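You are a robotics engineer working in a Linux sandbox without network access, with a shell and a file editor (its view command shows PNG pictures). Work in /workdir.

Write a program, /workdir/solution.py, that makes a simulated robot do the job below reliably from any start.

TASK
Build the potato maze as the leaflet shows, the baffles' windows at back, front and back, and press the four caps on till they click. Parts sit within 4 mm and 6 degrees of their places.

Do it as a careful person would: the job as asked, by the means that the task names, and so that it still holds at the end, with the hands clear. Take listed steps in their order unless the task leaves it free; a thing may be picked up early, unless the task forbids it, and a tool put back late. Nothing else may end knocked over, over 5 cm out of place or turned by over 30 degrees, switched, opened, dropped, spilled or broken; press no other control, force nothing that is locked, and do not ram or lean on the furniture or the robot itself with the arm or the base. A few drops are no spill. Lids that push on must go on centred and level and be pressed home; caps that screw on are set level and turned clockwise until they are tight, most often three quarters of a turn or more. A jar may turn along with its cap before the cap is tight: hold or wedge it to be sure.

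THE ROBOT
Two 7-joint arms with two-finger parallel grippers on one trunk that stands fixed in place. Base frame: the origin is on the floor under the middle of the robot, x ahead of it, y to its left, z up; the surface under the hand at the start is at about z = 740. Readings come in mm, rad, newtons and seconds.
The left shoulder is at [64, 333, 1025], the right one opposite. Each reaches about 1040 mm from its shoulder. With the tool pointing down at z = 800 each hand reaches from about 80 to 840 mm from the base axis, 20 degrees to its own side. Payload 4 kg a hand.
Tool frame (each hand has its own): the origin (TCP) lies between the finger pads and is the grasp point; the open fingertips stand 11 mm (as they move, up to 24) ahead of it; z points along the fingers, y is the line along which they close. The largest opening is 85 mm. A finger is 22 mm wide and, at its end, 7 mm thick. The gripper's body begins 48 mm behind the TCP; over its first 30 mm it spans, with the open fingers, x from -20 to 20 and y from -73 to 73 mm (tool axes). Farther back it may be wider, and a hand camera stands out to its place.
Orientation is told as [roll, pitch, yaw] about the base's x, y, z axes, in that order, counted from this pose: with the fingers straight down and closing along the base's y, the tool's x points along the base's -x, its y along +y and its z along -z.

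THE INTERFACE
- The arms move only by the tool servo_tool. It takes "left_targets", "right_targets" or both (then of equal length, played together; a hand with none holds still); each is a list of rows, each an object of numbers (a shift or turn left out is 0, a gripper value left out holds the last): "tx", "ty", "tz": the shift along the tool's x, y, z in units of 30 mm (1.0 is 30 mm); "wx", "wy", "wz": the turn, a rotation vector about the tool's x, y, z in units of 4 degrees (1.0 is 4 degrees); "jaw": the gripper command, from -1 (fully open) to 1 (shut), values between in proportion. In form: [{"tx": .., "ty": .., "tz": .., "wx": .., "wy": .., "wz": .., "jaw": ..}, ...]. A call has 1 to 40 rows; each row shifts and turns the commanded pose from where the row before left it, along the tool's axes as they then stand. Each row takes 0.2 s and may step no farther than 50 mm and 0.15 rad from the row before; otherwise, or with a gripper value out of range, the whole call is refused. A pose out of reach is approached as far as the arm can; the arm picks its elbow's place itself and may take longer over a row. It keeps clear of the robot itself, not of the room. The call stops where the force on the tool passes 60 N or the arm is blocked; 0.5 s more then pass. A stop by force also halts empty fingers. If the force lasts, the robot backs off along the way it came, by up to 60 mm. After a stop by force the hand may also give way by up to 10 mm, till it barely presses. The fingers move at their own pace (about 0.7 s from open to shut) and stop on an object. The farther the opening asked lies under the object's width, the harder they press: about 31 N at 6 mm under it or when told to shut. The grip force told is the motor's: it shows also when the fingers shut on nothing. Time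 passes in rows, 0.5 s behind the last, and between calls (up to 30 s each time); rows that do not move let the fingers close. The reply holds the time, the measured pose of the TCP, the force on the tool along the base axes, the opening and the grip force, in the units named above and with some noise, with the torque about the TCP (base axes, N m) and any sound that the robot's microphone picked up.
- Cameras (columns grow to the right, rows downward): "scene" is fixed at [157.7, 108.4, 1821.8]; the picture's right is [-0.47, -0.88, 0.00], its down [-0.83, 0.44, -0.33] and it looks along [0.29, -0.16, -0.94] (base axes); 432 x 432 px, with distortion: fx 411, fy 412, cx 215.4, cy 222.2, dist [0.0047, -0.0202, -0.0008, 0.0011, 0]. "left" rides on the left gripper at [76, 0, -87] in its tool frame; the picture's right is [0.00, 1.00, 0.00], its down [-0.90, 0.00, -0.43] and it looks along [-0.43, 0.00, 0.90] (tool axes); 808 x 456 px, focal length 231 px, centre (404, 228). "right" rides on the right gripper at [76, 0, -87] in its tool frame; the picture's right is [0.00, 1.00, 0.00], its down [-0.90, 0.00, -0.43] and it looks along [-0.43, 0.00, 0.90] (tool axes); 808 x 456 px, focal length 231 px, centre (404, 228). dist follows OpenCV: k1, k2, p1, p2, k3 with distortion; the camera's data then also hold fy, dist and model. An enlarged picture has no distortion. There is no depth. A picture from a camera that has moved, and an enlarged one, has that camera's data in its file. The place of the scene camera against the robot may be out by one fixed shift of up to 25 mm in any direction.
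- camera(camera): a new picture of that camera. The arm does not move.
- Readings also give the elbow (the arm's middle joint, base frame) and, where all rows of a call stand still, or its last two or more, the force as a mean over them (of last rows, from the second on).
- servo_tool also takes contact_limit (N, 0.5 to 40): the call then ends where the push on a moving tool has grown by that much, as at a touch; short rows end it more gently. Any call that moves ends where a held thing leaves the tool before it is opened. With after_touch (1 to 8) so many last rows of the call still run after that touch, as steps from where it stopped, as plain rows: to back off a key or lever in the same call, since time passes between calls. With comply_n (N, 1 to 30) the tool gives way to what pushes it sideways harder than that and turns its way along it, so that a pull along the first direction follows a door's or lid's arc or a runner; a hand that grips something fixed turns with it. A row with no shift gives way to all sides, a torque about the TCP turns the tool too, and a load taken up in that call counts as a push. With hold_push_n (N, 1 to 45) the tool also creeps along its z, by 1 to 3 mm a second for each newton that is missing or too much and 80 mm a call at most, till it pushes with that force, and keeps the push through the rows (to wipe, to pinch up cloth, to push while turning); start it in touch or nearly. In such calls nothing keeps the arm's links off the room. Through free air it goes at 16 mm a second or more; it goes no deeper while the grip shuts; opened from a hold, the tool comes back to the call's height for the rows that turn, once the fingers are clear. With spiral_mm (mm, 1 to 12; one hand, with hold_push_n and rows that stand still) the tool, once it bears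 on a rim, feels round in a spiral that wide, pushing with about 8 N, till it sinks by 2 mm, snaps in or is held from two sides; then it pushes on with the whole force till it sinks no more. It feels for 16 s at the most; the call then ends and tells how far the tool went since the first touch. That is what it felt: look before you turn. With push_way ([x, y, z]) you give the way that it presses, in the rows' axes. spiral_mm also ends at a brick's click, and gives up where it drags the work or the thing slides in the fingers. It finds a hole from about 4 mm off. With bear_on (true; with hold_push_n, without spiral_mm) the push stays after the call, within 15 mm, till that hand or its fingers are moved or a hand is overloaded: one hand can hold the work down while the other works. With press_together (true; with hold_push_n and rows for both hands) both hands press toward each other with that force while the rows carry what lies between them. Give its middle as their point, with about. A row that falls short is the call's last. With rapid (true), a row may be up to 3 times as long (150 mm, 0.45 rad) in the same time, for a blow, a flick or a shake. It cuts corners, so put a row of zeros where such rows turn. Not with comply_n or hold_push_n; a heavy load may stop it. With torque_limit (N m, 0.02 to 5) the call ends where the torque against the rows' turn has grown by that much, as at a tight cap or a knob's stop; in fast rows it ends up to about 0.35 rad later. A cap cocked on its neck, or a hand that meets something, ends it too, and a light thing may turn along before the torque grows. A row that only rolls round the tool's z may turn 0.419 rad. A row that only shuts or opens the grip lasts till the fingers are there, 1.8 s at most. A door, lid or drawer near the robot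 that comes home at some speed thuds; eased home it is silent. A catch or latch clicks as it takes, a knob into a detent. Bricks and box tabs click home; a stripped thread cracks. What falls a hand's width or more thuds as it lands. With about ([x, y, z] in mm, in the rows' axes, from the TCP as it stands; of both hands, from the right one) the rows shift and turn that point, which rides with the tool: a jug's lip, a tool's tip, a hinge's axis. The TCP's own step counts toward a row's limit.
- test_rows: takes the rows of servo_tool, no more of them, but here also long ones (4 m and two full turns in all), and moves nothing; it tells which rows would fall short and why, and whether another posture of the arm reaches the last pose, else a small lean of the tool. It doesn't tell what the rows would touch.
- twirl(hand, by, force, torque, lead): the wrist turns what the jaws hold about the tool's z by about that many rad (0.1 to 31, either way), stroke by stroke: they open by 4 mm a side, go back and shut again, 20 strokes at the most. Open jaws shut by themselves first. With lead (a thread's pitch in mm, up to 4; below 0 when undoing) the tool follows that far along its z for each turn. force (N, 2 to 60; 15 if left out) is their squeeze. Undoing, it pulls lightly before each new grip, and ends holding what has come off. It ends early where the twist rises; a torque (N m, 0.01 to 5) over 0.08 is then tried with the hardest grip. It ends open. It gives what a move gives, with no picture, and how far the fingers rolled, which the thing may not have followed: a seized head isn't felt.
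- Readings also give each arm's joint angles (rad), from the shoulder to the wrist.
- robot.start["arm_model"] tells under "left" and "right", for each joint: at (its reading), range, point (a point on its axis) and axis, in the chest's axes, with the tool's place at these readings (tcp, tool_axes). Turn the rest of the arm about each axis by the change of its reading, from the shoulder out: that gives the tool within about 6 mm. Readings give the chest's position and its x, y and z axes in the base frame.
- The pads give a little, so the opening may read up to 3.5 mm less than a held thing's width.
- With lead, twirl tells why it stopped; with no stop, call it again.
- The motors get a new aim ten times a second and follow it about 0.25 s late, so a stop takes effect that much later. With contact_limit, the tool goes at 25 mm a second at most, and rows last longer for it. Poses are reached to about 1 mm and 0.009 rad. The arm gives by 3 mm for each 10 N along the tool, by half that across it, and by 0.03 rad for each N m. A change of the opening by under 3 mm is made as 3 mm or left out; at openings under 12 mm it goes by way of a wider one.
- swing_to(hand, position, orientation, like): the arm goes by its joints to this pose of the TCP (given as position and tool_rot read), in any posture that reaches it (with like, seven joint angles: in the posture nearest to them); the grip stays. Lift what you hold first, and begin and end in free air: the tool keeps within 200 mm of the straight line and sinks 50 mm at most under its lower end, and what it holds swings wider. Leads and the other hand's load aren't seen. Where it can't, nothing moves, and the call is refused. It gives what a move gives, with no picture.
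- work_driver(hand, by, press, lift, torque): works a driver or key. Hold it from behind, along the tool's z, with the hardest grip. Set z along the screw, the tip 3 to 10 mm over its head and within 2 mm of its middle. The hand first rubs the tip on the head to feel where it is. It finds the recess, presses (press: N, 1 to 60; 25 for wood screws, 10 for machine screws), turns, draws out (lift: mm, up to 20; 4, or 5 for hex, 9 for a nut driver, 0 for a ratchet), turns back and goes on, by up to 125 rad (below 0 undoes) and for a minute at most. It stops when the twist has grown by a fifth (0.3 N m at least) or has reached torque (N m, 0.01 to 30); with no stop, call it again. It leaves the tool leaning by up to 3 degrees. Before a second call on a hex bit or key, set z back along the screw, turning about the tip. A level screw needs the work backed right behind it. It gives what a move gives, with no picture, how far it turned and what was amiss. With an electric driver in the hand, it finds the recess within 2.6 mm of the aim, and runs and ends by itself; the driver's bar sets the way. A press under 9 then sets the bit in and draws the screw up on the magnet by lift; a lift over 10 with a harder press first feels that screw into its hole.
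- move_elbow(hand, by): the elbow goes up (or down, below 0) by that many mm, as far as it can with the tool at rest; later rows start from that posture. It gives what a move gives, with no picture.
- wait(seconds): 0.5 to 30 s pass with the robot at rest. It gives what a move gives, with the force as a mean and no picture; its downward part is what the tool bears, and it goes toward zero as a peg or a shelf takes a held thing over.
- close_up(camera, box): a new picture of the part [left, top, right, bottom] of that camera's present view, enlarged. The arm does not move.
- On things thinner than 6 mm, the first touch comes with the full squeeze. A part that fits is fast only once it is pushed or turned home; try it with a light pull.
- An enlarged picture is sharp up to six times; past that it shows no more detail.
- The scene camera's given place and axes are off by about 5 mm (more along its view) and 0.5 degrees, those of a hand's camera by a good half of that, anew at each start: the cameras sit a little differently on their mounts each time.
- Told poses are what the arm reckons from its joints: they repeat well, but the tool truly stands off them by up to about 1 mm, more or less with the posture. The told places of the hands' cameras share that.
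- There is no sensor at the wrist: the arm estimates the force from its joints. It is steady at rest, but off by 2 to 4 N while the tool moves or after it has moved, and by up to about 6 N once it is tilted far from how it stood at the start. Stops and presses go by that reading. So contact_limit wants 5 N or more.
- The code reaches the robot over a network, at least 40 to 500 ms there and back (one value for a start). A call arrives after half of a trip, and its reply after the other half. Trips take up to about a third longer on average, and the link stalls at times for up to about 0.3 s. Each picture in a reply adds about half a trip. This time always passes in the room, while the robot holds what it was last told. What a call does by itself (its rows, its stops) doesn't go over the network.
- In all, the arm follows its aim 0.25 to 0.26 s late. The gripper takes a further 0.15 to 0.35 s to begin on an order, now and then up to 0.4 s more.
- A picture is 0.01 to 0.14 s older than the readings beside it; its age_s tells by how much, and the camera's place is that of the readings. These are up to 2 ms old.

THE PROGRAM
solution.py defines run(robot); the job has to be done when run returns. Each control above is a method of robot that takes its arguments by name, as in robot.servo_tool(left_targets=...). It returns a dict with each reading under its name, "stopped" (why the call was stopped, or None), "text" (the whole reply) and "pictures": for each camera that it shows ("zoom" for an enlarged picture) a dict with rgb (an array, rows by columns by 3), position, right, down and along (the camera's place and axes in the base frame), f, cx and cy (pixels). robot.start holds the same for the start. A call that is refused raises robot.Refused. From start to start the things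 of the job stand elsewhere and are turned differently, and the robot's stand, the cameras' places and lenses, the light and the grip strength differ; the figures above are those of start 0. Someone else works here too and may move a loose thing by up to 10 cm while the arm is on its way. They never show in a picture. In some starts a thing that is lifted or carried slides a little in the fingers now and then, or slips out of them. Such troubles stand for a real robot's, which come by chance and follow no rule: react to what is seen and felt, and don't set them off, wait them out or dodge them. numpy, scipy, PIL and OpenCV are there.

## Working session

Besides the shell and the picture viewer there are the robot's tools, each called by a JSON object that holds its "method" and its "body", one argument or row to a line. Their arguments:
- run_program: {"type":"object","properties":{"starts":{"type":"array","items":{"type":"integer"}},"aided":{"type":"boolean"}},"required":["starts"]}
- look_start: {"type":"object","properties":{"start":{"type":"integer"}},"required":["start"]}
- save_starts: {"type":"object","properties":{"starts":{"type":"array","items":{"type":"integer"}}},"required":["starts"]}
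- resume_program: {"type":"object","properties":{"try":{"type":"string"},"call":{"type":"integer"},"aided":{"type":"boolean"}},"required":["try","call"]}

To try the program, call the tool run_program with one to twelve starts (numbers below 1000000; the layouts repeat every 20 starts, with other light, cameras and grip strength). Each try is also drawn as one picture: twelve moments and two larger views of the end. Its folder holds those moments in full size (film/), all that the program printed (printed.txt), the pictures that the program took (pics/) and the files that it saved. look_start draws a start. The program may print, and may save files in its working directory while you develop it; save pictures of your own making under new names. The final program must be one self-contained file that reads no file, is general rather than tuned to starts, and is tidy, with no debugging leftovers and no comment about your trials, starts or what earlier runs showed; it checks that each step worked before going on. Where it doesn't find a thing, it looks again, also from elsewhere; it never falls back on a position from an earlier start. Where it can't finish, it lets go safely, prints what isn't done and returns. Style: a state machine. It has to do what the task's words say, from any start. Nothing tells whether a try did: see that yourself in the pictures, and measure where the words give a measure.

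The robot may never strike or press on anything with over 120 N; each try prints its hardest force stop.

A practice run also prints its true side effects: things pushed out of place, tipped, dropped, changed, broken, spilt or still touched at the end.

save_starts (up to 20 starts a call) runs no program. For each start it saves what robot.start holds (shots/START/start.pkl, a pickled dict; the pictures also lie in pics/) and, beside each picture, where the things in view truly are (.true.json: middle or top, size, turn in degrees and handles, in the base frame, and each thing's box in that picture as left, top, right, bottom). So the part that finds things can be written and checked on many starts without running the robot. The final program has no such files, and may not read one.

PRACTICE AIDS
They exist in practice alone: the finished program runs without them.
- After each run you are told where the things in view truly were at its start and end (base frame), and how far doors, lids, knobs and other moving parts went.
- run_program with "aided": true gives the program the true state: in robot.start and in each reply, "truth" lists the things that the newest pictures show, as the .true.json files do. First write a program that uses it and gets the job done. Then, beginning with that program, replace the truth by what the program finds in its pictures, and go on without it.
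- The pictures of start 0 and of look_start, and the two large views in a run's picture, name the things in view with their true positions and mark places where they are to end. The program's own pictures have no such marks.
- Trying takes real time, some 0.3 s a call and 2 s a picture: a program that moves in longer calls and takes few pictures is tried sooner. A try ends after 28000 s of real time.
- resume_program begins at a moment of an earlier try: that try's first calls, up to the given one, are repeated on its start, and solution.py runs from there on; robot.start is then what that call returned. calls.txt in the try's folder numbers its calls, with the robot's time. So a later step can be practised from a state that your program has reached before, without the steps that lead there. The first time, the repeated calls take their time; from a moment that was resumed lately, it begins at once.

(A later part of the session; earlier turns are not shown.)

```bash
cd /workdir && cat dev/build.sh dev/log.py dev/drops.py dev/dropset.py dev/t_hunt.py dev/ed.py dev/off.py dev/sumr.py; ls dev runs
```

```text
#!/bin/bash
cd /workdir; cat src/*.py > solution.py; cp solution.py dev/sol.py; if [ -n "$1" ]; then cat "$@" >> solution.py; fi; python3 -m py_compile solution.py && echo built


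# ======== development logging (not part of the final program)
import json as _json, time as _time, traceback as _tb
np.set_printoptions(precision=2, suppress=True, linewidth=220)
_S = dict(n=0, truth={}, B=None, log=None, stop=None)
def _w(*a):
    _S['log'].write(' '.join(str(x) for x in a) + '\n'); _S['log'].flush()
def _f(F): return f"{F.place}{np.degrees(Rotation.from_matrix(F.axes).as_euler('xyz'))}"
def _dump(F): return None if F is None else [F.place.tolist(), F.axes.tolist()]
_call0 = Link.call
def _call(self, tool, **a):
    r = _call0(self, tool, **a); _S['n'] += 1
    if tool == 'servo_tool':
        side = 'left' if 'left_targets' in a else 'right'
        o = {k: v for k, v in a.items() if 'targets' not in k}
        heard = [l for l in r['text'].splitlines() if 'heard' in l]
        _w(f"  #{_S['n']} t{r['clock']:.0f} {side[0]} {len(a[side + '_targets'])}r {o or ''} p{np.array(r[side + '_position'])} F{np.array(r[side + '_contact_force'])} w{r[side + '_gripper_width']} q{np.array(r[side + '_joint angles'])} ey{r[side + '_elbow'][1]:.0f}", (r['stopped'] or '')[:60], heard or '')
    elif tool in ('move_elbow', 'swing_to'):
        side = a['hand']; _w(f"  #{_S['n']} t{r['clock']:.0f} {side[0]} {tool} p{np.array(r[side + '_position'])} q{np.array(r[side + '_joint angles'])} ey{r[side + '_elbow'][1]:.0f}", (r['stopped'] or '')[:60])
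    if r.get('truth'):
        T = r['truth']; T = T.get('things', T) if isinstance(T, dict) else T
        _S['last_truth'] = T
        if tool in ('camera', 'close_up'):
            _S['tf'].write(_json.dumps([_S['n'], T]) + '\n'); _S['tf'].flush()
    return r
Link.call = _call
_pic0 = Picture.__init__
def _pic(self, data, hand):
    _pic0(self, data, hand); self.n = _S['n']; b = _S['B'].bench
    _S['pf'].write(_json.dumps(dict(n=self.n, side=hand.side, mount=hand.mount.tolist(), width=hand.width, tool=_dump(hand.pose),
        things=[(t.name, getattr(t.holder, 'name', getattr(t.holder, 'side', None)), _dump(t.offset)) for t in b.kit])) + '\n'); _S['pf'].flush()
Picture.__init__ = _pic
_TN = {BASE: 'maze base', POT: 'clay pot', POTATO: 'seed potato', LID: 'maze lid', CAP: 'post cap', POST: 'corner post', BAFFLE: 'black baffle',
       WINDOW_WALL: 'window wall', SHORT_WALL: 'short wall', LONG_WALL: 'long wall', PANE: 'clear pane'}
def _vs(thing):
    c = thing.pose.at((thing.shape.low + thing.shape.high) / 2)
    T = [t for t in _S.get('last_truth', []) if t['name'] == _TN.get(thing.shape)]
    if not T: return ''
    t = min(T, key=lambda t: np.linalg.norm(c - t['centre']))
    dy = np.degrees(wrap(thing.pose.yaw - np.radians(t['yaw']), 2 * np.pi / thing.shape.symmetry)) if thing.shape.symmetry else 0
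    return f"TRUTH d{np.round(c - t['centre'], 1)} dyaw {dy:.1f} tilt {t['tilt']}"
_fit0 = fit
def fit(thing, pictures, spread, others=(), pivot=None):
    before = thing.pose; ref = pivot or before
    s = _fit0(thing, pictures, spread, others, pivot)
    d = ref.inverse() @ thing.pose @ before.inverse() @ ref
    _w(f"    fit {thing.name} {[p.n for p in pictures]} s{spread[0]:.1f} -> {s:.2f} d{_f(d)}", _vs(thing), pictures[0].hand.mount * [1, 1, 1, 1e3, 1e3, 1e3] if len(spread) > 6 else '')
    return s
_search0 = search
def search(things, picture, centre, radius, yaws, count=3):
    r = _search0(things, picture, centre, radius, yaws, count)
    _w(f"    search {things[0].name} [{picture.n}] r{radius}", [(round(s, 2), *np.round(p.place[:2]).tolist(), round(np.degrees(p.yaw))) for s, p in r]); return r
def _state(name):
    f0 = getattr(Builder, name)
    def f(self):
        _w(f"== {name} {self.steps[0].part.name if self.steps else ''} #{_S['n']} t{self.link.readings['clock']:.0f} real{_time.time() - _S['t0']:.0f}")
        try: return f0(self)
        except Setback as e:
            _w('!! SETBACK', e); print(f"[#{_S['n']} {name}]", end=' '); raise
    setattr(Builder, name, f)
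for _n in [n for n in 'survey calibrate take_stock approach take align insert let_go inspect press clear_away recover give_up retrieve review finish'.split() if hasattr(Builder, n)]: _state(_n)
_plan0 = Builder.plan_grasp
def _plan(self, *a):
    _plan0(self, *a); t = self.step.part.pose.upright() @ self.grasp
    _w(f"    plan {self.hand.side} lean {np.degrees(self.grasp.lean):.0f} twist {np.degrees(self.hand.twist(t)):.0f} spare {self.hand.spare_reach(t):.0f}")
Builder.plan_grasp = _plan
def run(robot):
    _S.update(log=open('log.txt', 'w'), pf=open('pics.jsonl', 'w'), tf=open('truth.jsonl', 'w'), t0=_time.time(), n=0)
    if robot.start.get('truth'):
        T = robot.start['truth']; _S['last_truth'] = T.get('things', T) if isinstance(T, dict) else T
    _S['B'] = Builder(robot)
    try: _S['B'].run()
    except Exception:
        _w(_tb.format_exc()); raise
    print(f"calls {_S['n']} clock {_S['B'].link.readings['clock']:.0f} real {_time.time() - _S['t0']:.0f}")

# ======== dev: lets parts go on purpose and photographs where they end
import os as _os
_rng = np.random.default_rng()
_D = dict(mode=None, rows=None)
_servo0 = Hand.servo
def _servo(self, rows, **o):
    if _D['rows'] and len(rows) >= 3:
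        lo, hi = _D['rows']; k = min(len(rows) - 1, int(_rng.integers(lo, max(lo + 1, min(hi, len(rows)))))); _D['rows'] = None
        rows = rows[:k + 4]; rows[k]['jaw'] = 1 - (self.width + 12) / 42.5
        _servo0(self, rows, **o); _servo0(self, [{'tx': 0.0}] * 3); self.forget_aim()
        raise _Dropped()
    return _servo0(self, rows, **o)
Hand.servo = _servo
class _Dropped(Exception): pass
def _drops(B):
    bench = B.bench; state = B.survey
    while state != B.choose:
        try: state = state()
        except Setback: B.setbacks += 1; state = B.survey
    out = open('drops.jsonl', 'w'); lost = set()
    while B.steps:
        part = B.step.part
        need = {POTATO: [bench.pot], CAP: [bench.lid]}.get(part.shape, B.step.guides)
        p = {POT: .25, POTATO: .7, BAFFLE: .4, POST: .12, LID: .4, CAP: .4}.get(part.shape, .55)
        if part is bench.posts[3]: p = .4
        mode = _rng.choice(['lift', 'carry', 'descent'], p=[.4, .4, .2]) if _rng.random() < p else None
        if lost & set(need): mode = _rng.choice(['lift', 'carry']); B.step.guides = ()
        B.choose(); state = B.approach; n = len(B.steps)
        rise0 = B.rise
        try:
            while len(B.steps) == n:
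                if state == B.take and mode == 'lift':
                    def rise(): _D['rows'] = (2, 7); rise0()
                    B.rise = rise
                if state == B.align and mode == 'carry': _D['rows'] = (1, 30)
                if state == B.insert and mode == 'descent':
                    B.hand.straighten(); tool, _ = B.best_seating(B.hand, part.offset.inverse(), B.seat())
                    B.hand.go(tool.raised(B.hand.aim.place[2] - tool.place[2]))
                    _D['rows'] = (0, 5); B.hand.go(tool.raised(B.step.depth + 12), speed=60)
                    _D['rows'] = None
                state = state()
            continue
        except _Dropped: pass
        except Setback as e:
            _w('DEV setback', e); _D['rows'] = None; mode = 'fail'
            B.hand.jaws(B.step.grip.opening)
        finally: B.rise = rise0
        hand = B.hand; where = hand.pose.place.copy(); lost.add(part); part.holder, part.offset = None, None; B.steps.pop(0); bench.kit.remove(part)
        try:
            B.rise(); hand.jaws(85); pics = []
            for shift, twist in (([-50, 0], 1.4), ([-50, 0], -1.4)):
                spot = where[:2] + shift; yaw = heading(spot - hand.shoulder[:2]) + twist * hand.outward
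                hand.travel(hand.within_reach(tool_pose([*spot, TABLE + 260], yaw).moved(x=-70)), bench.safe_height(hand))
                pics.append(hand.look().n)
            known = [t.pose.at((t.shape.low + t.shape.high) / 2) for t in bench.things if t.shape is part.shape] + _D.setdefault(part.shape, [])
            T = [t for t in _S['last_truth'] if t['name'] == _TN[part.shape] and all(np.linalg.norm(k - t['centre']) > 8 for k in known)]
            t = min(T, key=lambda t: flat_distance(t['centre'], where)) if T else None
            if t:
                c = np.array(t['centre']); _D[part.shape].append(c); r = np.linalg.norm(t['size']) / 2 + 15
                for twist in (-1.4, 0.6):
                    yaw = heading(c - hand.shoulder) + twist * hand.outward
                    hand.travel(hand.within_reach(tool_pose([*c[:2], TABLE + 190], yaw).moved(x=-90)), bench.safe_height(hand))
                    pics.append(hand.look(c + r * np.vstack([np.eye(3), -np.eye(3)])).n)
            out.write(_json.dumps(dict(name=part.name, mode=str(mode), where=where.tolist(), pics=pics, truth=t)) + '\n'); out.flush()
        except Setback as e: _w('DEV setback in looking', e)
Builder.run = _drops
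from off import *
def cases(run=21):
    out=[]
    for R in sorted(glob.glob(f'/workdir/runs/{run:03d}_*')):
        for l in open(R+'/drops.jsonl'):
            d=json.loads(l); d['start']=int(R.split('start')[1]); d['run']=run; out.append(d)
    return out
def label(im,s):
    im=im.copy(); cv2.putText(im,s,(4,16),cv2.FONT_HERSHEY_SIMPLEX,0.5,(255,255,0),1,cv2.LINE_AA); return im
def rgb(d,k):
    R=rundir(d['run'],d['start']); L=[json.loads(l)['n'] for l in open(R+'/pics.jsonl')]; L=[n for n in L if n>0]
    files=sorted(f for f in glob.glob(R+'/pics/*.png') if not f.split('/')[-1].startswith('000'))
    return cv2.imread(files[L.index(d['pics'][k])])[...,::-1]
from dropset import *
import pickle
from multiprocessing import Pool
def setup(d):
    P=[RP(d['run'],d['start'],n) for n in d['pics']]; b=P[0][1]
    L={json.loads(l)['n']:json.loads(l) for l in open(rundir(d['run'],d['start'])+'/pics.jsonl')}
    names=[t[0] for t in L[d['pics'][0]]['things']]; part=[t for t in b.kit if t.name==d['name']][0]
    b.kit=[t for t in b.kit if t.name in names]
    return [p for p,_ in P],b,part
def one(d):
    P,b,part=setup(d); t0=time.time(); shape=MARKED[part.shape]
    like=[t for t in b.things if np.array_equal(t.shape.colour,part.shape.colour) and t.shape in MARKED]
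    r=hunt(shape,P[:2],np.array(d['where']),230,like)
    e=[np.linalg.norm(p.at(shape.middle)-d['truth']['centre']) for s,p in r]
    k=int(np.argmin(e))
    return d,r,f"{d['start']}@{d['pics'][0]} {d['name']:12s} t{d['truth']['tilt']:3d} {time.time()-t0:.0f}s best#{k} err {e[k]:.0f} sc {r[k][0]:.2f} tilt {deg(np.arccos(r[k][1].axes[2,2])):.0f} | "+' '.join(f'{s:.2f}/{x:.0f}' for (s,p),x in list(zip(r,e))[:4])
if __name__=='__main__':
    C=[d for d in cases() if d['truth'] and len(d['pics'])>2 and (d['truth']['tilt']>7 or d['mode']=='carry')]
    if len(sys.argv)>1: C=[d for d in C if any(a in d['name'] or a==f"{d['start']}@{d['pics'][0]}" for a in sys.argv[1:])]
    out={}
    with Pool(2) as pool:
        for d,r,s in pool.imap(one,sorted(C,key=lambda d:d['name'])): print(s,flush=True); out[d['start'],d['pics'][0]]=r
    pickle.dump(out,open('/workdir/v/hunt.pkl','wb'))
import glob
def sub(a,b,n=1):
    hits=[p for p in sorted(glob.glob('/workdir/src/*.py')) if a in open(p).read()]
    assert len(hits)==1,(hits,a)
    s=open(hits[0]).read(); assert n==0 or s.count(a)==n,(s.count(a),a)
    open(hits[0],'w').write(s.replace(a,b))
def between(start,end,new):
    hits=[p for p in sorted(glob.glob('/workdir/src/*.py')) if start in open(p).read()]
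    assert len(hits)==1,(hits,start)
    s=open(hits[0]).read(); assert s.count(start)==1,start; i=s.index(start); j=s.index(end,i+1) if end else len(s)
    open(hits[0],'w').write(s[:i]+new+s[j:])
"""offline helpers: load logged pictures as Picture objects, draw overlays"""
import sys,glob,json,time; sys.path.insert(0,'/workdir/dev')
from sol import *
import vis
from vis import save,truth
np.set_printoptions(precision=2,suppress=True,linewidth=200)
rad,deg=np.radians,np.degrees
ML=np.array([-0.94,3.54,0.03,.00577,.00748,-.00584]); MR=np.array([-3.71,-0.27,-4.96,.0005,-.0011,-.0025])
class H: pass
def pic(path,mount=np.zeros(6),width=85):
    d=vis.load(path); h=H(); h.mount=np.array(mount,float); h.width=width
    cam=Frame(d['position'],Rotation.from_matrix(np.array([d['right'],d['down'],d['along']]).T).as_matrix())
    h.pose=cam@Frame(CAMERA_PLACE,CAMERA_AXES).inverse()
    p=Picture(d,h); p.tool=h.pose; p.rgb=d['rgb']; return p
def P(run,n,m=np.zeros(6),width=85): return pic(glob.glob(f'/workdir/runs/{run:03d}_*/pics/{n:03d}_*.png')[0],m,width)
def draw(p,things,others=(),scale=1,crop=None,gripper=False,gain=1):
    im=cv2.resize(np.clip(p.rgb*float(gain),0,255).astype(np.uint8),None,fx=scale,fy=scale,interpolation=cv2.INTER_CUBIC); U=[]
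    for t in things:
        e=t.outline(p.camera.place,[p.gripper,*things,*others]); u=p.project(t.pose.at(e[:,:3]))*scale; U.append(u)
        for a in u:
            if 0<=a[0]<im.shape[1] and 0<=a[1]<im.shape[0]: im[int(a[1]),int(a[0])]=(0,255,255); im[int(a[1]),min(int(a[0])+1,im.shape[1]-1)]=(0,255,255)
    if gripper:
        for b in p.gripper.shape.boxes[[0,2,3,4,5]]:
            c=p.project(p.gripper.pose.at(Shape([b]).corners))*scale
            cv2.polylines(im,[cv2.convexHull(c.astype(np.int32))],True,(255,0,255),1)
    if crop:
        u=np.vstack(U); lo=np.maximum(u.min(0)-crop,0).astype(int); hi=(u.max(0)+crop).astype(int); im=im[lo[1]:hi[1],lo[0]:hi[0]]
    return im
def tile(ims,cols,out='/workdir/v/a.png'):
    h=max(i.shape[0] for i in ims); w=max(i.shape[1] for i in ims); M=np.zeros((h*((len(ims)+cols-1)//cols),w*cols,3),np.uint8)
    for k,i in enumerate(ims): M[k//cols*h:k//cols*h+i.shape[0],k%cols*w:k%cols*w+i.shape[1]]=i
    save(out,M)
def fmt(F): return f'{F.place} rot {deg(Rotation.from_matrix(F.axes).as_euler("xyz"))}'
class _L:
    def __init__(s): s.readings={f'{h}_{k}':v for h in('left','right') for k,v in (('position',[0,0,0]),('tool_rot',[0,0,0]),('gripper_width',85))}
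def rundir(run,start): return glob.glob(f'/workdir/runs/{run:03d}_start{start}*')[0]
def RP(run,start,n,side=None):
    """the picture of call n with the mount and the bench of that moment"""
    R=rundir(run,start); L=[json.loads(l) for l in open(R+'/pics.jsonl')]
    files=sorted(f for f in glob.glob(R+'/pics/*.png') if not f.split('/')[-1].startswith('000'))
    later=[d for d in L if d['n']>0]
    if n==0: d=[d for d in L if d['n']==0 and d['side']==side][0]; f=R+f'/pics/000_{side}.png'
    else: k=[d['n'] for d in later].index(n); d=later[k]; f=files[k]
    link=_L(); b=Bench(link); hand=b.hands[d['side']=='right']; hand.mount=np.array(d['mount'])
    tool=Frame(*d['tool']); s=d['side']
    link.readings.update({s+'_position':tool.place,s+'_tool_rot':Rotation.from_matrix(tool.axes@np.diag([-1.,1,-1])).as_euler('xyz'),s+'_gripper_width':d['width']})
    by={t.name:t for t in b.kit}; by.update(left=b.hands[0],right=b.hands[1])
    for name,holder,off in d['things']:
        if name in by: by[name].holder=by.get(holder); by[name].offset=Frame(*off) if off else None
    data=vis.load(f); p=Picture(data,hand); p.rgb=data['rgb']; p.file=f
    return p,b
"""compact per-part summary of a run log"""
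import sys,re,glob
for R in sys.argv[1:]:
    print('#####',R); state=''; line=''; part=None
    for l in open(R+'/log.txt'):
        if l.startswith('=='):
            m=re.match(r'== (\w+) (.*?) ?#(\d+)',l); state=m[1]
            if state in('approach','press','survey'): print(line); line=f'{m[2][:8] or state} #{m[3]}:'
            line+=' |'+state[:3]
        elif l.startswith('!!'): line+=' !!'+l[11:60].strip()
        elif l.startswith('    fit'):
            m=re.match(r'    fit (.*?) \[.*?-> (\S+)',l); t=re.search(r'TRUTH d\[(.*?)\]',l)
            e=''
            if t: v=[float(x) for x in t[1].split()]; e=f'({(v[0]**2+v[1]**2)**.5:.1f})'
            line+=f' {m[1][:2]}{m[2][1:]}{e}'
        elif l.startswith('    search'): line+=' S'
        elif 'stopped' in l: line+=' *'
        elif 'snap' in l: line+=' SNAP'+re.search(r'F\[.*?\]',l)[0]
    print(line)
dev:
build.sh
cal1.py
core.py
drops.py
dropset.py
dry.py
dryall.sh
e1.py
e2.py
e3.py
e4.py
ed.py
elb.py
final.py
fitstat.py
fk.py
lib0.py
log.py
m1.py
meas.py
mont.py
mounts.py
off.py
refit.py
slides.py
slides2.py
sol.py
sumr.py
t1.py
t10.py
t11.py
t2.py
t3.py
t4.py
t5.py
t6.py
t7.py
t8.py
t9.py
t_hunt.py
vis.py
x1.py
x2.py
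x3.py
x4.py
x5.py
xlib.py

runs:
002_start1
003_start7
004_start7
005_start7
006_start7
007_start7
008_start7
009_start7
010_start7
011_start7
012_start7
013_start27
013_start34
014_start20
014_start27
014_start34
014_start38
015_start20
015_start21
015_start22
015_start23
015_start24
015_start25
015_start26
015_start28
016_start20
017_start41
017_start44
017_start45
017_start47
017_start49
017_start50
017_start51
017_start53
017_start54
017_start56
017_start57
017_start58
018_start50
019_start23
019_start47
019_start50
019_start60
019_start62
019_start63
019_start66
019_start68
019_start69
019_start71
019_start72
019_start75
020_start61
020_start62
020_start64
020_start65
020_start66
020_start67
020_start73
020_start74
020_start76
020_start77
020_start78
020_start79
021_start100
021_start101
021_start102
021_start103
021_start104
021_start105
021_start106
021_start107
021_start108
021_start109
021_start110
021_start111
```

```bash
cd /workdir && for s in 67 78; do echo "#### $s"; grep -n -A22 "== take potato" runs/020_start$s/log.txt | cut -c1-210 | head -42; done; echo; echo '#### 74'; grep -n -A26 "== insert baffle 3" runs/020_start74/log.txt | cut -c1-210 | head -34
```

```text
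#### 67
191:== take potato #45 t97 real160
192-    plan right lean 0 twist 55 spare 409
193-  #46 t98 r 1r  p[ 362.7 -225.   917.5] F[-0.4  0.4  1.8] w56.1 q[ 0.19  0.21 -0.16  2.09  0.05  0.84  0.92] ey-318  
194-  #47 t102 r 5r {'contact_limit': 9} p[ 362.6 -224.8  831.3] F[-1.7  2.4  2.9] w56.1 q[ 0.23  0.41 -0.14  2.21  0.11  0.53  0.86] ey-298  
195-    fit potato [48] s1.5 -> 0.99 d[ 0.35 -0.34 -0.01][0. 0. 0.] TRUTH d[ 1.2 -0.4 -0.5] dyaw 0.0 tilt 0 
196-    fit potato [45, 48] s1.5 -> 0.99 d[-0.14 -0.05 -0.02][0. 0. 0.] TRUTH d[ 1.1 -0.5 -0.5] dyaw 0.0 tilt 0 
197-  #49 t105 r 3r {'contact_limit': 9} p[ 362.8 -225.4  782.2] F[-0.2 -0.8  1.7] w56.1 q[ 0.26  0.54 -0.1   2.26  0.15  0.35  0.83] ey-280  
198-  #50 t107 r 1r  p[ 362.8 -225.4  782.4] F[-0.1 -0.6  1.9] w36.7 q[ 0.26  0.54 -0.1   2.26  0.15  0.35  0.83] ey-280  
199-    fit potato [51] s1.5 -> 0.99 d[-0.39 -0.07  0.01][-0.  0. -0.] TRUTH d[ 0.8 -0.7 -0.5] dyaw 0.0 tilt 0 
200-  #52 t109 r 12r  p[ 363.5 -224.9  886.4] F[-0.5  2.9  1.9] w0.0 q[ 0.21  0.27 -0.14  2.14  0.06  0.73  0.91] ey-311 stopped in row 10 (right hand): the held thing left the tool 
201-!! SETBACK the right hand did not get where it should: stopped in row 10 (right hand): the held thing left the tool; the commanded pose is now the measured one
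202-== recover potato #52 t109 real173
203-  #53 t111 r 6r  p[ 363.6 -224.6  917.8] F[-1.9  0.2 -0.4] w0.0 q[ 0.2   0.21 -0.15  2.09  0.04  0.84  0.93] ey-318  
204-  #54 t116 r 20r  p[ 341.3 -116.   999.9] F[-0.2  0.3  0.6] w0.0 q[ 0.67  0.16  0.03  1.84 -0.01  1.14 -1.64] ey-293  
205-    fit potato [55] s1.5 -> 0.09 d[ 0.02  0.1  -0.  ][0. 0. 0.] TRUTH d[ 34.1 -16.4   8.5] dyaw 0.0 tilt 81 
206-    search potato [55] r130 [(0.59, 339.0, -211.0, 0), (0.24, 441.0, -211.0, 0), (0.18, 439.0, -155.0, 0), (0.17, 443.0, -227.0, 0), (0.15, 281.0, -183.0, 0), (0.15, 443.0, -263.0, 0)]
207-    fit potato [55] s5.0 -> 0.80 d[-0.19 -0.03 -0.  ][0. 0. 0.] TRUTH d[ 9.9 -2.5  8.5] dyaw 0.0 tilt 81 
208-== approach potato #55 t116 real178
209-    plan right lean 0 twist 36 spare 426
210-  #56 t121 r 18r  p[ 345.4 -208.7  917.3] F[-0.3  0.7  2.4] w56.4 q[ 0.26  0.19 -0.16  2.12  0.04  0.83  0.6 ] ey-315  
211-    fit potato [57] s1.5 -> 0.61 d[ 0.54 -0.89  0.01][0. 0. 0.] TRUTH d[10.4 -3.4  8.5] dyaw 0.0 tilt 81 
212-    search potato [57] r130 [(0.64, 337.0, -210.0, 0), (0.19, 349.0, -214.0, 0), (0.16, 289.0, -146.0, 0), (0.15, 287.0, -238.0, 0), (0.14, 287.0, -216.0, 0), (0.13, 289.0, -158.0, 0)]
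213-    fit potato [57] s5.0 -> 0.65 d[-2.07 -1.96  0.01][0. 0. 0.] TRUTH d[ 5.8 -2.5  8.5] dyaw 0.0 tilt 81 
214:== take potato #57 t121 real182
215-    plan right lean 0 twist 37 spare 426
216-  #58 t122 r 1r  p[ 339.4 -212.8  917.6] F[ 1.6 -0.9  0. ] w56.4 q[ 0.26  0.18 -0.16  2.14  0.04  0.83  0.61] ey-317  
217-  #59 t126 r 5r {'contact_limit': 9} p[ 339.3 -212.8  831.6] F[-2.   2.4  2.2] w56.4 q[ 0.32  0.38 -0.1   2.27  0.08  0.5   0.57] ey-287  
218-    fit potato [60] s1.5 -> 0.60 d[-0.39 -0.8   0.01][0. 0. 0.] TRUTH d[10.1 -4.2  8.5] dyaw 0.0 tilt 81 
219-    fit potato [57, 60] s1.5 -> 0.59 d[ 0.12 -0.35  0.  ][0. 0. 0.] TRUTH d[10.2 -4.6  8.5] dyaw 0.0 tilt 81 
220-  #61 t129 r 3r {'contact_limit': 9} p[ 338.9 -213.8  782.7] F[-0.7  1.2  1.7] w56.4 q[ 0.35  0.52 -0.07  2.32  0.11  0.31  0.54] ey-265  
221-  #62 t130 r 1r  p[ 339.2 -213.9  783. ] F[-0.3  0.   5.5] w45.2 q[ 0.35  0.52 -0.07  2.31  0.11  0.32  0.54] ey-265  
222-!! SETBACK the fingers have not closed on the potato
223-== recover potato #62 t130 real191
224-  #63 t132 r 1r  p[ 339.3 -214.1  782.2] F[ 0.  -1.1  1.1] w56.8 q[ 0.34  0.52 -0.07  2.32  0.11  0.3   0.54] ey-267  
225-  #64 t134 r 11r  p[ 338.5 -213.7  918.2] F[-1.8  1.3  0.6] w56.8 q[ 0.26  0.17 -0.15  2.15  0.03  0.82  0.62] ey-317  
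226-  #65 t139 r 18r  p[ 319.6  -88.9 1000.1] F[0.  0.1 1.5] w56.8 q[ 0.7   0.17 -0.05  1.83  0.01  1.15 -1.67] ey-289  
227-    fit potato [66] s1.5 -> 0.67 d[ 0.07  0.11 -0.  ][0. 0. 0.] TRUTH d[ 7.2 -1.4 11.5] dyaw 0.0 tilt 99 
228-    search potato [66] r130 [(0.65, 339.0, -214.0, 0), (0.22, 441.0, -158.0, 0), (0.2, 443.0, -212.0, 0), (0.16, 443.0, -172.0, 0), (0.15, 327.0, -210.0, 0), (0.15, 279.0, -158.0, 0)]
229-    fit potato [66] s5.0 -> 0.65 d[ 0.33  0.68 -0.  ][0. 0. 0.] TRUTH d[ 7.5 -0.9 11.5] dyaw 0.0 tilt 99 
230-== approach potato #66 t139 real200
231-    plan right lean 0 twist 37 spare 426
232-  #67 t143 r 18r  p[ 346.5 -209.6  917.3] F[-1.   1.9  2.1] w56.8 q[ 0.23  0.2  -0.18  2.11  0.04  0.84  0.6 ] ey-317  
#### 78
193:== take potato #45 t120 real154
194-    plan left lean 0 twist -38 spare 130
195-  #46 t122 l 1r  p[ 293.3 -222.3  917.2] F[-0.5 -1.2  0.1] w56.3 q[ 0.93  0.85 -0.54  1.07  0.41  1.32  0.41] ey80  
196-  #47 t123 l 1r  p[ 294.6 -222.1  917.3] F[-1.1 -1.3  0.3] w56.3 q[ 0.93  0.85 -0.54  1.07  0.41  1.32  0.42] ey80  
197-  #48 t127 l 5r {'contact_limit': 9} p[ 294.5 -221.8  830.7] F[ 0.8 -0.4  1.9] w56.3 q[ 0.93  0.94 -0.5   1.18  0.45  1.12  0.38] ey61  
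198-    fit potato [49] s1.5 -> 1.00 d[-0.15  0.   -0.02][0. 0. 0.] TRUTH d[-0.3  0.1 -0.5] dyaw 0.0 tilt 0 
199-    fit potato [45, 49] s1.5 -> 1.00 d[ 0.    0.11 -0.03][0. 0. 0.] TRUTH d[-0.3  0.3 -0.6] dyaw 0.0 tilt 0 
200-  #50 t131 l 3r {'contact_limit': 9} p[ 294.1 -221.5  781.8] F[0.6 0.8 2.7] w56.3 q[ 0.94  1.   -0.48  1.22  0.47  1.02  0.36] ey48  
201-  #51 t133 l 1r  p[ 294.1 -221.5  782. ] F[0.5 0.7 2.8] w37.8 q[ 0.94  1.   -0.48  1.22  0.47  1.02  0.36] ey48  
202-    fit potato [52] s1.5 -> 0.99 d[-0.32  0.06 -0.  ][0.   0.01 0.  ] TRUTH d[-0.8  0.7 -0.6] dyaw 0.0 tilt 0 
203-  #53 t136 l 12r  p[ 294.4 -221.3  815.4] F[ 0.2 -0.5  1.3] w24.0 q[ 0.94  0.96 -0.49  1.2   0.45  1.09  0.38] ey58 stopped in row 7 (left hand): the held thing left the tool;  
204-!! SETBACK the left hand did not get where it should: stopped in row 7 (left hand): the held thing left the tool; the commanded pose is now the measured one
205-== recover potato #53 t136 real171
206-  #54 t139 l 11r  p[ 294.  -221.2  940. ] F[ 0.1 -0.1 -0.3] w4.8 q[ 0.94  0.83 -0.53  1.03  0.39  1.37  0.43] ey84  
207-== align potato #54 t139 real174
208-  #55 t144 l 17r  p[385.2 121.6 939.6] F[-0.8 -1.1  0.5] w4.8 q[ 0.49  0.31 -0.09  1.86  0.03  0.97 -0.64] ey275  
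209-!! SETBACK the potato is not in the fingers
210-== recover potato #56 t144 real180
211-  #57 t148 l 14r  p[331.6 562.5 965.4] F[-0.9 -2.   1. ] w4.8 q[-0.42  0.21  0.35  1.91 -0.08  1.04  0.79] ey372  
212-  #58 t152 r 15r  p[ 289.3  -60.8 1001.4] F[-1.5  0.6 -0.1] w68.8 q[ 0.46  0.19 -0.47  1.82  0.09  1.15 -1.82] ey-301  
213-    fit potato [59] s1.5 -> 0.02 d[ 0.02  0.02 -0.  ][0. 0. 0.] TRUTH d[ -37.2 -783.7 -149.5] dyaw 0.0 tilt 0 
214-    search potato [59] r130 [(0.24, 371.0, -204.0, 0), (0.24, 369.0, -150.0, 0), (0.2, 231.0, -260.0, 0), (0.18, 231.0, -92.0, 0), (0.18, 233.0, -272.0, 0), (0.16, 231.0, -248.0, 0)]
215-  #60 t159 r 28r  p[ 337.6 -111.5 1001.7] F[-2.5 -0.9 -1.5] w68.8 q[-0.15  0.3  -1.03  1.81  0.27  1.18  1.47] ey-357  

#### 74
352:== insert baffle 3 #126 t255 real340
353-  #127 t257 l 1r  p[492.4 216.2 994.5] F[-0.2  0.3  0.3] w4.0 q[ 0.72  0.42  0.68  1.58 -0.28  1.24 -1.64] ey220  
354-  #128 t262 l 6r {'contact_limit': 9} p[492.7 216.2 874.6] F[ 1.4 -1.1  0. ] w0.0 q[ 0.66  0.57  0.6   1.78 -0.4   0.92 -1.55] ey194 stopped in row 6 (left hand): the held thing left the tool;  
355-!! SETBACK the left hand did not get where it should: stopped in row 6 (left hand): the held thing left the tool; the commanded pose is now the measured one
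356-== recover baffle 3 #128 t262 real348
357-  #129 t264 l 6r  p[492.  216.3 918.4] F[-1.   0.3 -0.3] w0.0 q[ 0.69  0.5   0.64  1.72 -0.34  1.03 -1.59] ey205  
358-  #130 t267 l 9r  p[536.2 459.3 999.5] F[ 0.7 -1.6  1.9] w0.0 q[ 0.16  0.53  0.71  1.41 -0.34  1.33 -1.25] ey302  
359-    fit rack [131] s1.5 -> 0.96 d[-0.53  0.04 -0.09][ 0.    0.   -0.01]  
360-== approach baffle 3 #131 t267 real354
361-    plan left lean 0 twist 66 spare 177
362-  #132 t269 l 5r  p[494.  531.9 918.4] F[-0.9 -0.4  1.1] w22.0 q[-0.05  0.56  0.61  1.61 -0.35  1.08 -0.76] ey348  
363-    fit rack [133] s1.5 -> 0.99 d[ 0.65 -0.17 -0.13][ 0.    0.   -0.01]  
364-    fit baffle 3 [133] s0.7 -> 0.19 d[ 0.09 -0.    0.01][-1.85  0.   -0.04] TRUTH d[ -6.8 306.   -3.3] dyaw -8.4 tilt 0 
365-    fit baffle 3 [133] s0.7 -> 0.19 d[ 0.15 -0.12 -0.02][ 4.72  0.   -0.01] TRUTH d[ -6.9 306.   -3.3] dyaw -8.4 tilt 0 
366-    fit baffle 3 [133] s0.7 -> 0.18 d[-0.12  0.08  0.  ][-2.07  0.   -0.  ] TRUTH d[ -8.8 306.4  -3.3] dyaw -8.4 tilt 0 
367-!! SETBACK the baffle 3 is not where it was
368-== recover baffle 3 #133 t269 real356
369-  #134 t271 l 5r  p[ 535.9  458.7 1000.4] F[ 0.5  0.7 -0.2] w22.0 q[ 0.17  0.53  0.72  1.41 -0.35  1.33 -1.24] ey300  
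370-    fit rack [135] s1.5 -> 0.97 d[-0.45 -0.05 -0.07][ 0.  0. -0.]  
371-== approach baffle 3 #135 t271 real359
372-    plan left lean 0 twist 66 spare 177
373-  #136 t274 l 6r  p[478.9 532.8 917.3] F[-1.9 -0.5  1.1] w22.0 q[-0.04  0.54  0.62  1.66 -0.36  1.06 -0.73] ey347  
374-    fit rack [137] s1.5 -> 0.98 d[ 0.62 -0.25 -0.14][ 0.    0.   -0.02]  
375-    fit baffle 3 [137] s0.7 -> 0.20 d[-0.09  0.06 -0.  ][1.14 0.   0.03] TRUTH d[ -9.7 306.2  -3.4] dyaw -8.4 tilt 0 
376-    fit baffle 3 [137] s0.7 -> 0.10 d[ 0.61 -0.03  0.07][1.19 0.02 0.01] TRUTH d[ -4.  305.2  -3.3] dyaw -8.4 tilt 0 
377-    fit baffle 3 [137] s0.7 -> 0.19 d[-0.1   0.09  0.  ][-1.34  0.    0.02] TRUTH d[ -9.7 306.2  -3.4] dyaw -8.4 tilt 0 
378-!! SETBACK the baffle 3 is not where it was
```

```bash
cd /workdir && for s in 62 64; do echo "#### $s"; grep -A200 "== take clear pane" runs/020_start$s/log.txt | grep -v "^  #.*r  p" | cut -c1-170 | head -40; done
```

```text
#### 62
== take clear pane #301 t512 real698
    plan left lean 0 twist -74 spare 240
  #303 t516 l 2r {'contact_limit': 9} p[544.6 353.7 869.6] F[ 1.  -2.1 -1.8] w22.0 q[-0.14  0.61 -0.14  1.63  0.1   0.91  1.21] ey370  
    fit clear pane [304] s0.7 -> 0.38 d[ 0.25 -0.37 -0.01][ 3.8   0.   -0.01] TRUTH d[3.3 1.1 0.2] dyaw 0.5 tilt 2 
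    fit clear pane [301, 304] s0.7 -> 0.55 d[-0.15  0.31  0.03][2.02 0.01 0.04] TRUTH d[2.1 0.9 0.2] dyaw 0.5 tilt 2 
  #305 t519 l 2r {'contact_limit': 9} p[545.  353.1 824.5] F[-1.7  0.3 -0.1] w22.0 q[-0.14  0.68 -0.14  1.67  0.12  0.8   1.19] ey372  
    fit clear pane [307] s0.7 -> 0.89 d[-1.2   0.15 -0.06][-0.01  0.03 -0.07] TRUTH d[-0.2  1.2 -0.8] dyaw 0.5 tilt 0 
== align clear pane #308 t524 real709
    fit base [310] s1.5 -> 0.83 d[ 0.29 -0.04  0.01][0.   0.   0.02] TRUTH d[-0.1  0.9  0. ] dyaw 0.6 tilt 0 
    fit post 3 [310] s0.3 -> 0.86 d[-0.    0.03 -0.01][ 0.05  0.01 -0.17] TRUTH d[ 0.4  1.5 -0. ] dyaw 0.4 tilt 0 
    fit post 4 [310] s0.3 -> 0.90 d[ 0.02  0.01 -0.01][-0.04 -0.   -0.04] TRUTH d[ 0.3  0.9 -0. ] dyaw 0.6 tilt 0 
    fit clear pane [311] s0.5 -> 0.88 d[0.24 0.31 1.1 ][-0.01  0.01  0.12] TRUTH d[-0.9  0.8 -0.1] dyaw -0.3 tilt 0 
    fit clear pane [311] s0.5 -> 0.90 d[0.71 0.28 5.99][-0.04 -0.05  0.2 ] TRUTH d[-0.5  0.5 -2.2] dyaw -0.2 tilt 0 
    fit clear pane [311] s0.5 -> 0.85 d[-0.07  0.7   0.33][ 0.01  0.01 -0.04] TRUTH d[ -0.9   1.3 -14.9] dyaw -0.4 tilt 0 
    fit clear pane [311] s0.5 -> 0.77 d[0.  0.6 0. ][ 0.04  0.   -0.01] TRUTH d[ -0.9   1.2 -22.2] dyaw -0.4 tilt 0 
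== insert clear pane #311 t526 real716
  #314 t531 l 1r {'contact_limit': 9} p[463.1  -7.9 945.1] F[ 0.7 -0.6 -2.6] w4.0 q[ 0.66  0.6  -0.06  1.36  0.04  1.19 -0.18] ey190  
    fit clear pane [315] s0.5 -> 0.88 d[0.1  0.08 0.38][ 0.07  0.   -0.21] TRUTH d[ 0.3  1.5 -0.8] dyaw -0.4 tilt 0 
    fit clear pane [315] s0.5 -> 0.88 d[0.61 0.11 5.12][ 0.04 -0.05 -0.22] TRUTH d[ 0.7  1.2 -3.1] dyaw -0.4 tilt 0 
    fit clear pane [315] s0.5 -> 0.79 d[-0.53  0.13 -3.35][ 0.04  0.06 -0.2 ] TRUTH d[ -0.3   1.9 -18.6] dyaw -0.4 tilt 0 
    fit clear pane [315] s0.5 -> 0.77 d[0.02 0.13 0.3 ][ 0.03 -0.   -0.19] TRUTH d[  0.2   1.5 -21.9] dyaw -0.4 tilt 0 
    fit base [315] s0.5 -> 0.74 d[-0.05 -0.17 -0.  ][ 0.    0.   -0.07] TRUTH d[-0.2  0.7  0. ] dyaw 0.5 tilt 0 
  #316 t533 l 1r {'contact_limit': 8} p[463.   -7.8 936.4] F[ 0.6 -0.9 -2.6] w4.0 q[ 0.66  0.6  -0.06  1.38  0.04  1.16 -0.18] ey188  
  #317 t537 l 26r {'contact_limit': 7} p[463.   -8.7 876.1] F[-0.4 -0.5  1.1] w4.0 q[ 0.66  0.67 -0.06  1.47  0.05  1.   -0.19] ey174 stopped in row 18 (left hand): the f
  #318 t538 l 13r {'contact_limit': 10} p[463.5  -8.8 876.2] F[-1.3 -1.6 -0.7] w4.0 q[ 0.66  0.67 -0.06  1.47  0.05  0.99 -0.18] ey175 stopped in row 4 (left hand): the f
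!! SETBACK the clear pane has not gone into its seat
== recover clear pane #319 t541 real745
== align clear pane #320 t543 real748
    fit base [322] s1.5 -> 0.83 d[-0.15  0.16 -0.08][0.   0.   0.05] TRUTH d[-0.1  1.1 -0.1] dyaw 0.6 tilt 0 
    fit post 3 [322] s0.3 -> 0.85 d[-0.02  0.03 -0.01][ 0.06 -0.09 -0.11] TRUTH d[ 0.3  1.8 -0.1] dyaw 0.3 tilt 0 
    fit post 4 [322] s0.3 -> 0.87 d[ 0.05 -0.02 -0.02][-0.08  0.11 -0.14] TRUTH d[ 0.4  1.  -0.1] dyaw 1.6 tilt 0 
    fit clear pane [323] s0.5 -> 0.92 d[ 0.02  0.48 -0.68][0.08 0.01 0.08] TRUTH d[-0.   1.1 -1.4] dyaw -0.4 tilt 0 
    fit clear pane [323] s0.5 -> 0.90 d[0.47 0.35 4.33][-0.05 -0.03  0.2 ] TRUTH d[ 0.3  0.7 -3.4] dyaw -0.3 tilt 0 
    fit clear pane [323] s0.5 -> 0.87 d[-0.08  0.65  0.22][-0.    0.01  0.01] TRUTH d[ -0.    1.2 -14.5] dyaw -0.5 tilt 0 
    fit clear pane [323] s0.5 -> 0.70 d[ 0.01  0.35 -0.04][-0.01  0.    0.22] TRUTH d[ -0.1   0.9 -21.8] dyaw -0.2 tilt 0 
== insert clear pane #323 t545 real753
  #325 t549 l 1r {'contact_limit': 9} p[462.5  -8.4 945.7] F[ 0.6 -3.2 -0.2] w4.0 q[ 0.65  0.6  -0.08  1.36  0.04  1.19 -0.18] ey191  
    fit clear pane [326] s0.5 -> 0.92 d[ 0.14 -0.53 -0.11][ 0.03  0.   -0.04] TRUTH d[ 0.6  0.8 -2. ] dyaw -0.4 tilt 0 
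    fit clear pane [326] s0.5 -> 0.91 d[ 0.63 -0.48  4.41][ 0.01 -0.05 -0.06] TRUTH d[ 1.1  0.5 -4.5] dyaw -0.4 tilt 0 
    fit clear pane [326] s0.5 -> 0.83 d[-0.61 -0.38 -3.15][-0.12  0.07 -0.13] TRUTH d[ -0.    1.2 -19.1] dyaw -0.5 tilt 0 
#### 64
== take clear pane #312 t544 real732
    plan left lean 0 twist 83 spare 178
  #314 t549 l 2r {'contact_limit': 9} p[609.  336.9 870.7] F[-0.3  0.   1. ] w22.0 q[ 0.28  0.76  0.53  1.4  -0.4   1.08 -1.14] ey256  
    fit clear pane [315] s0.7 -> 0.36 d[-0.   -0.05 -0.  ][ 4.24 -0.   -0.02] TRUTH d[3.6 0.4 0.2] dyaw 0.1 tilt 2 
    fit clear pane [312, 315] s0.7 -> 0.46 d[0.1  0.02 0.03][1.96 0.   0.06] TRUTH d[2.1 0.4 0.2] dyaw 0.2 tilt 2 
  #316 t551 l 2r {'contact_limit': 9} p[608.3 336.7 825.3] F[-1.4 -0.9  1.4] w22.0 q[ 0.28  0.82  0.52  1.45 -0.45  0.99 -1.1 ] ey251  
    fit clear pane [318] s0.7 -> 0.84 d[-1.2  -0.15 -0.07][ 0.01  0.03 -0.06] TRUTH d[ 0.1  0.1 -0.8] dyaw 0.2 tilt 0 
== align clear pane #319 t556 real745
    fit base [321] s1.5 -> 0.78 d[-0.55 -0.62 -0.15][ 0.    0.   -0.19] TRUTH d[-0.1 -0.5 -0.1] dyaw -0.4 tilt 0 
    fit post 3 [321] s0.3 -> 0.87 d[-0.07 -0.   -0.01][ 0.04 -0.   -0.09] TRUTH d[-0.7 -0.3 -0.2] dyaw -0.5 tilt 0 
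    fit post 4 [321] s0.3 -> 0.83 d[ 0.08  0.03 -0.05][ 0.17  0.44 -0.06] TRUTH d[ 0.   0.2 -0.2] dyaw -0.5 tilt 0 
    fit clear pane [322] s0.5 -> 0.85 d[-0.25  0.09 -1.87][-0.01  0.01  0.  ] TRUTH d[-0.   0.  -1.7] dyaw -0.2 tilt 0 
    fit clear pane [322] s0.5 -> 0.86 d[0.26 0.05 2.76][-0.   -0.02  0.02] TRUTH d[ 0.5  0.1 -4.1] dyaw -0.2 tilt 0 
    fit clear pane [322] s0.5 -> 0.71 d[-0.01 -0.12  0.53][-0.    0.01 -0.07] TRUTH d[  0.2  -0.1 -13.3] dyaw -0.2 tilt 0 
    fit clear pane [322] s0.5 -> 0.69 d[ 0.01 -0.    0.4 ][-0.   -0.   -0.21] TRUTH d[  0.2  -0.  -20.4] dyaw -0.4 tilt 0 
== insert clear pane #322 t559 real752
  #325 t564 l 1r {'contact_limit': 9} p[545.3  57.1 949. ] F[-1.  -0.6  1. ] w4.0 q[ 0.64  0.66  0.25  1.24 -0.16  1.26 -0.53] ey179  
    fit clear pane [326] s0.5 -> 0.84 d[0.26 0.02 2.35][-0.    0.   -0.04] TRUTH d[ 0.1 -0.4 -1.8] dyaw 0.5 tilt 0 
    fit clear pane [326] s0.5 -> 0.79 d[ 0.   -0.13  0.67][0.01 0.   0.01] TRUTH d[ -0.2  -0.6 -10.5] dyaw 0.5 tilt 0 
    fit clear pane [326] s0.5 -> 0.68 d[-0.42 -0.23 -1.84][0.01 0.04 0.12] TRUTH d[ -0.6  -0.7 -20. ] dyaw 0.6 tilt 0 
    fit base [326] s0.5 -> 0.71 d[0.31 0.15 0.  ][0.   0.   0.16] TRUTH d[ 0.2 -0.3 -0.1] dyaw -0.3 tilt 0 
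  #327 t566 l 1r {'contact_limit': 8} p[545.2  57.5 938.1] F[-0.5 -0.7 -0.1] w4.0 q[ 0.64  0.67  0.24  1.26 -0.16  1.23 -0.53] ey177  
  #328 t570 l 26r {'contact_limit': 7} p[545.7  57.5 875.2] F[-1.8 -1.4  1.4] w4.0 q[ 0.64  0.73  0.23  1.36 -0.17  1.07 -0.52] ey167 stopped in row 19 (left hand): the f
  #329 t571 l 13r {'contact_limit': 10} p[545.8  57.2 875.2] F[-1.5 -0.8  1.7] w4.0 q[ 0.64  0.73  0.23  1.35 -0.17  1.07 -0.52] ey167 stopped in row 4 (left hand): the f
!! SETBACK the clear pane has not gone into its seat
== recover clear pane #330 t574 real785
== align clear pane #331 t576 real789
    fit base [333] s1.5 -> 0.84 d[0.28 0.31 0.06][0.   0.   0.13] TRUTH d[ 0.1 -0.1  0.1] dyaw -0.3 tilt 0 
    fit post 3 [333] s0.3 -> 0.86 d[-0.   -0.04 -0.02][-0.05  0.03  0.05] TRUTH d[-0.3  0.3  0. ] dyaw -1.3 tilt 0 
    fit post 4 [333] s0.3 -> 0.84 d[0.01 0.04 0.03][-0.09 -0.32 -0.03] TRUTH d[0.1 0.4 0. ] dyaw -0.4 tilt 0 
    fit clear pane [334] s0.5 -> 0.82 d[-0.07  0.34  0.03][-0.02  0.    0.01] TRUTH d[-0.4 -0.  -1.8] dyaw 0.4 tilt 0 
    fit clear pane [334] s0.5 -> 0.80 d[0.46 0.33 4.53][-0.02 -0.03  0.02] TRUTH d[ 0.2  0.  -4.3] dyaw 0.4 tilt 0 
    fit clear pane [334] s0.5 -> 0.67 d[0.   0.03 0.45][-0.    0.01 -0.01] TRUTH d[ -0.3  -0.3 -15.4] dyaw 0.4 tilt 0 
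    fit clear pane [334] s0.5 -> 0.55 d[-0.01  0.07  0.64][-0.    0.   -0.03] TRUTH d[ -0.3  -0.3 -22.2] dyaw 0.4 tilt 0 
== insert clear pane #334 t578 real794
  #336 t583 l 1r {'contact_limit': 9} p[545.3  57.2 946.6] F[-1.4  0.  -0.9] w4.0 q[ 0.62  0.67  0.21  1.24 -0.14  1.25 -0.55] ey182  
    fit clear pane [337] s0.5 -> 0.84 d[-0.11  0.06 -0.34][-0.    0.01 -0.04] TRUTH d[-0.2  0.1 -2.5] dyaw 0.5 tilt 0 
    fit clear pane [337] s0.5 -> 0.83 d[0.36 0.07 3.52][-0.   -0.02 -0.06] TRUTH d[ 0.3  0.2 -5.7] dyaw 0.5 tilt 0 
    fit clear pane [337] s0.5 -> 0.72 d[ 0.   -0.22  0.91][ 0.01 -0.    0.07] TRUTH d[ -0.   -0.1 -15.3] dyaw 0.6 tilt 0 
    fit clear pane [337] s0.5 -> 0.62 d[-0.89 -0.19 -4.54][-0.    0.13  0.13] TRUTH d[ -1.   -0.3 -27.7] dyaw 0.7 tilt 0 
```

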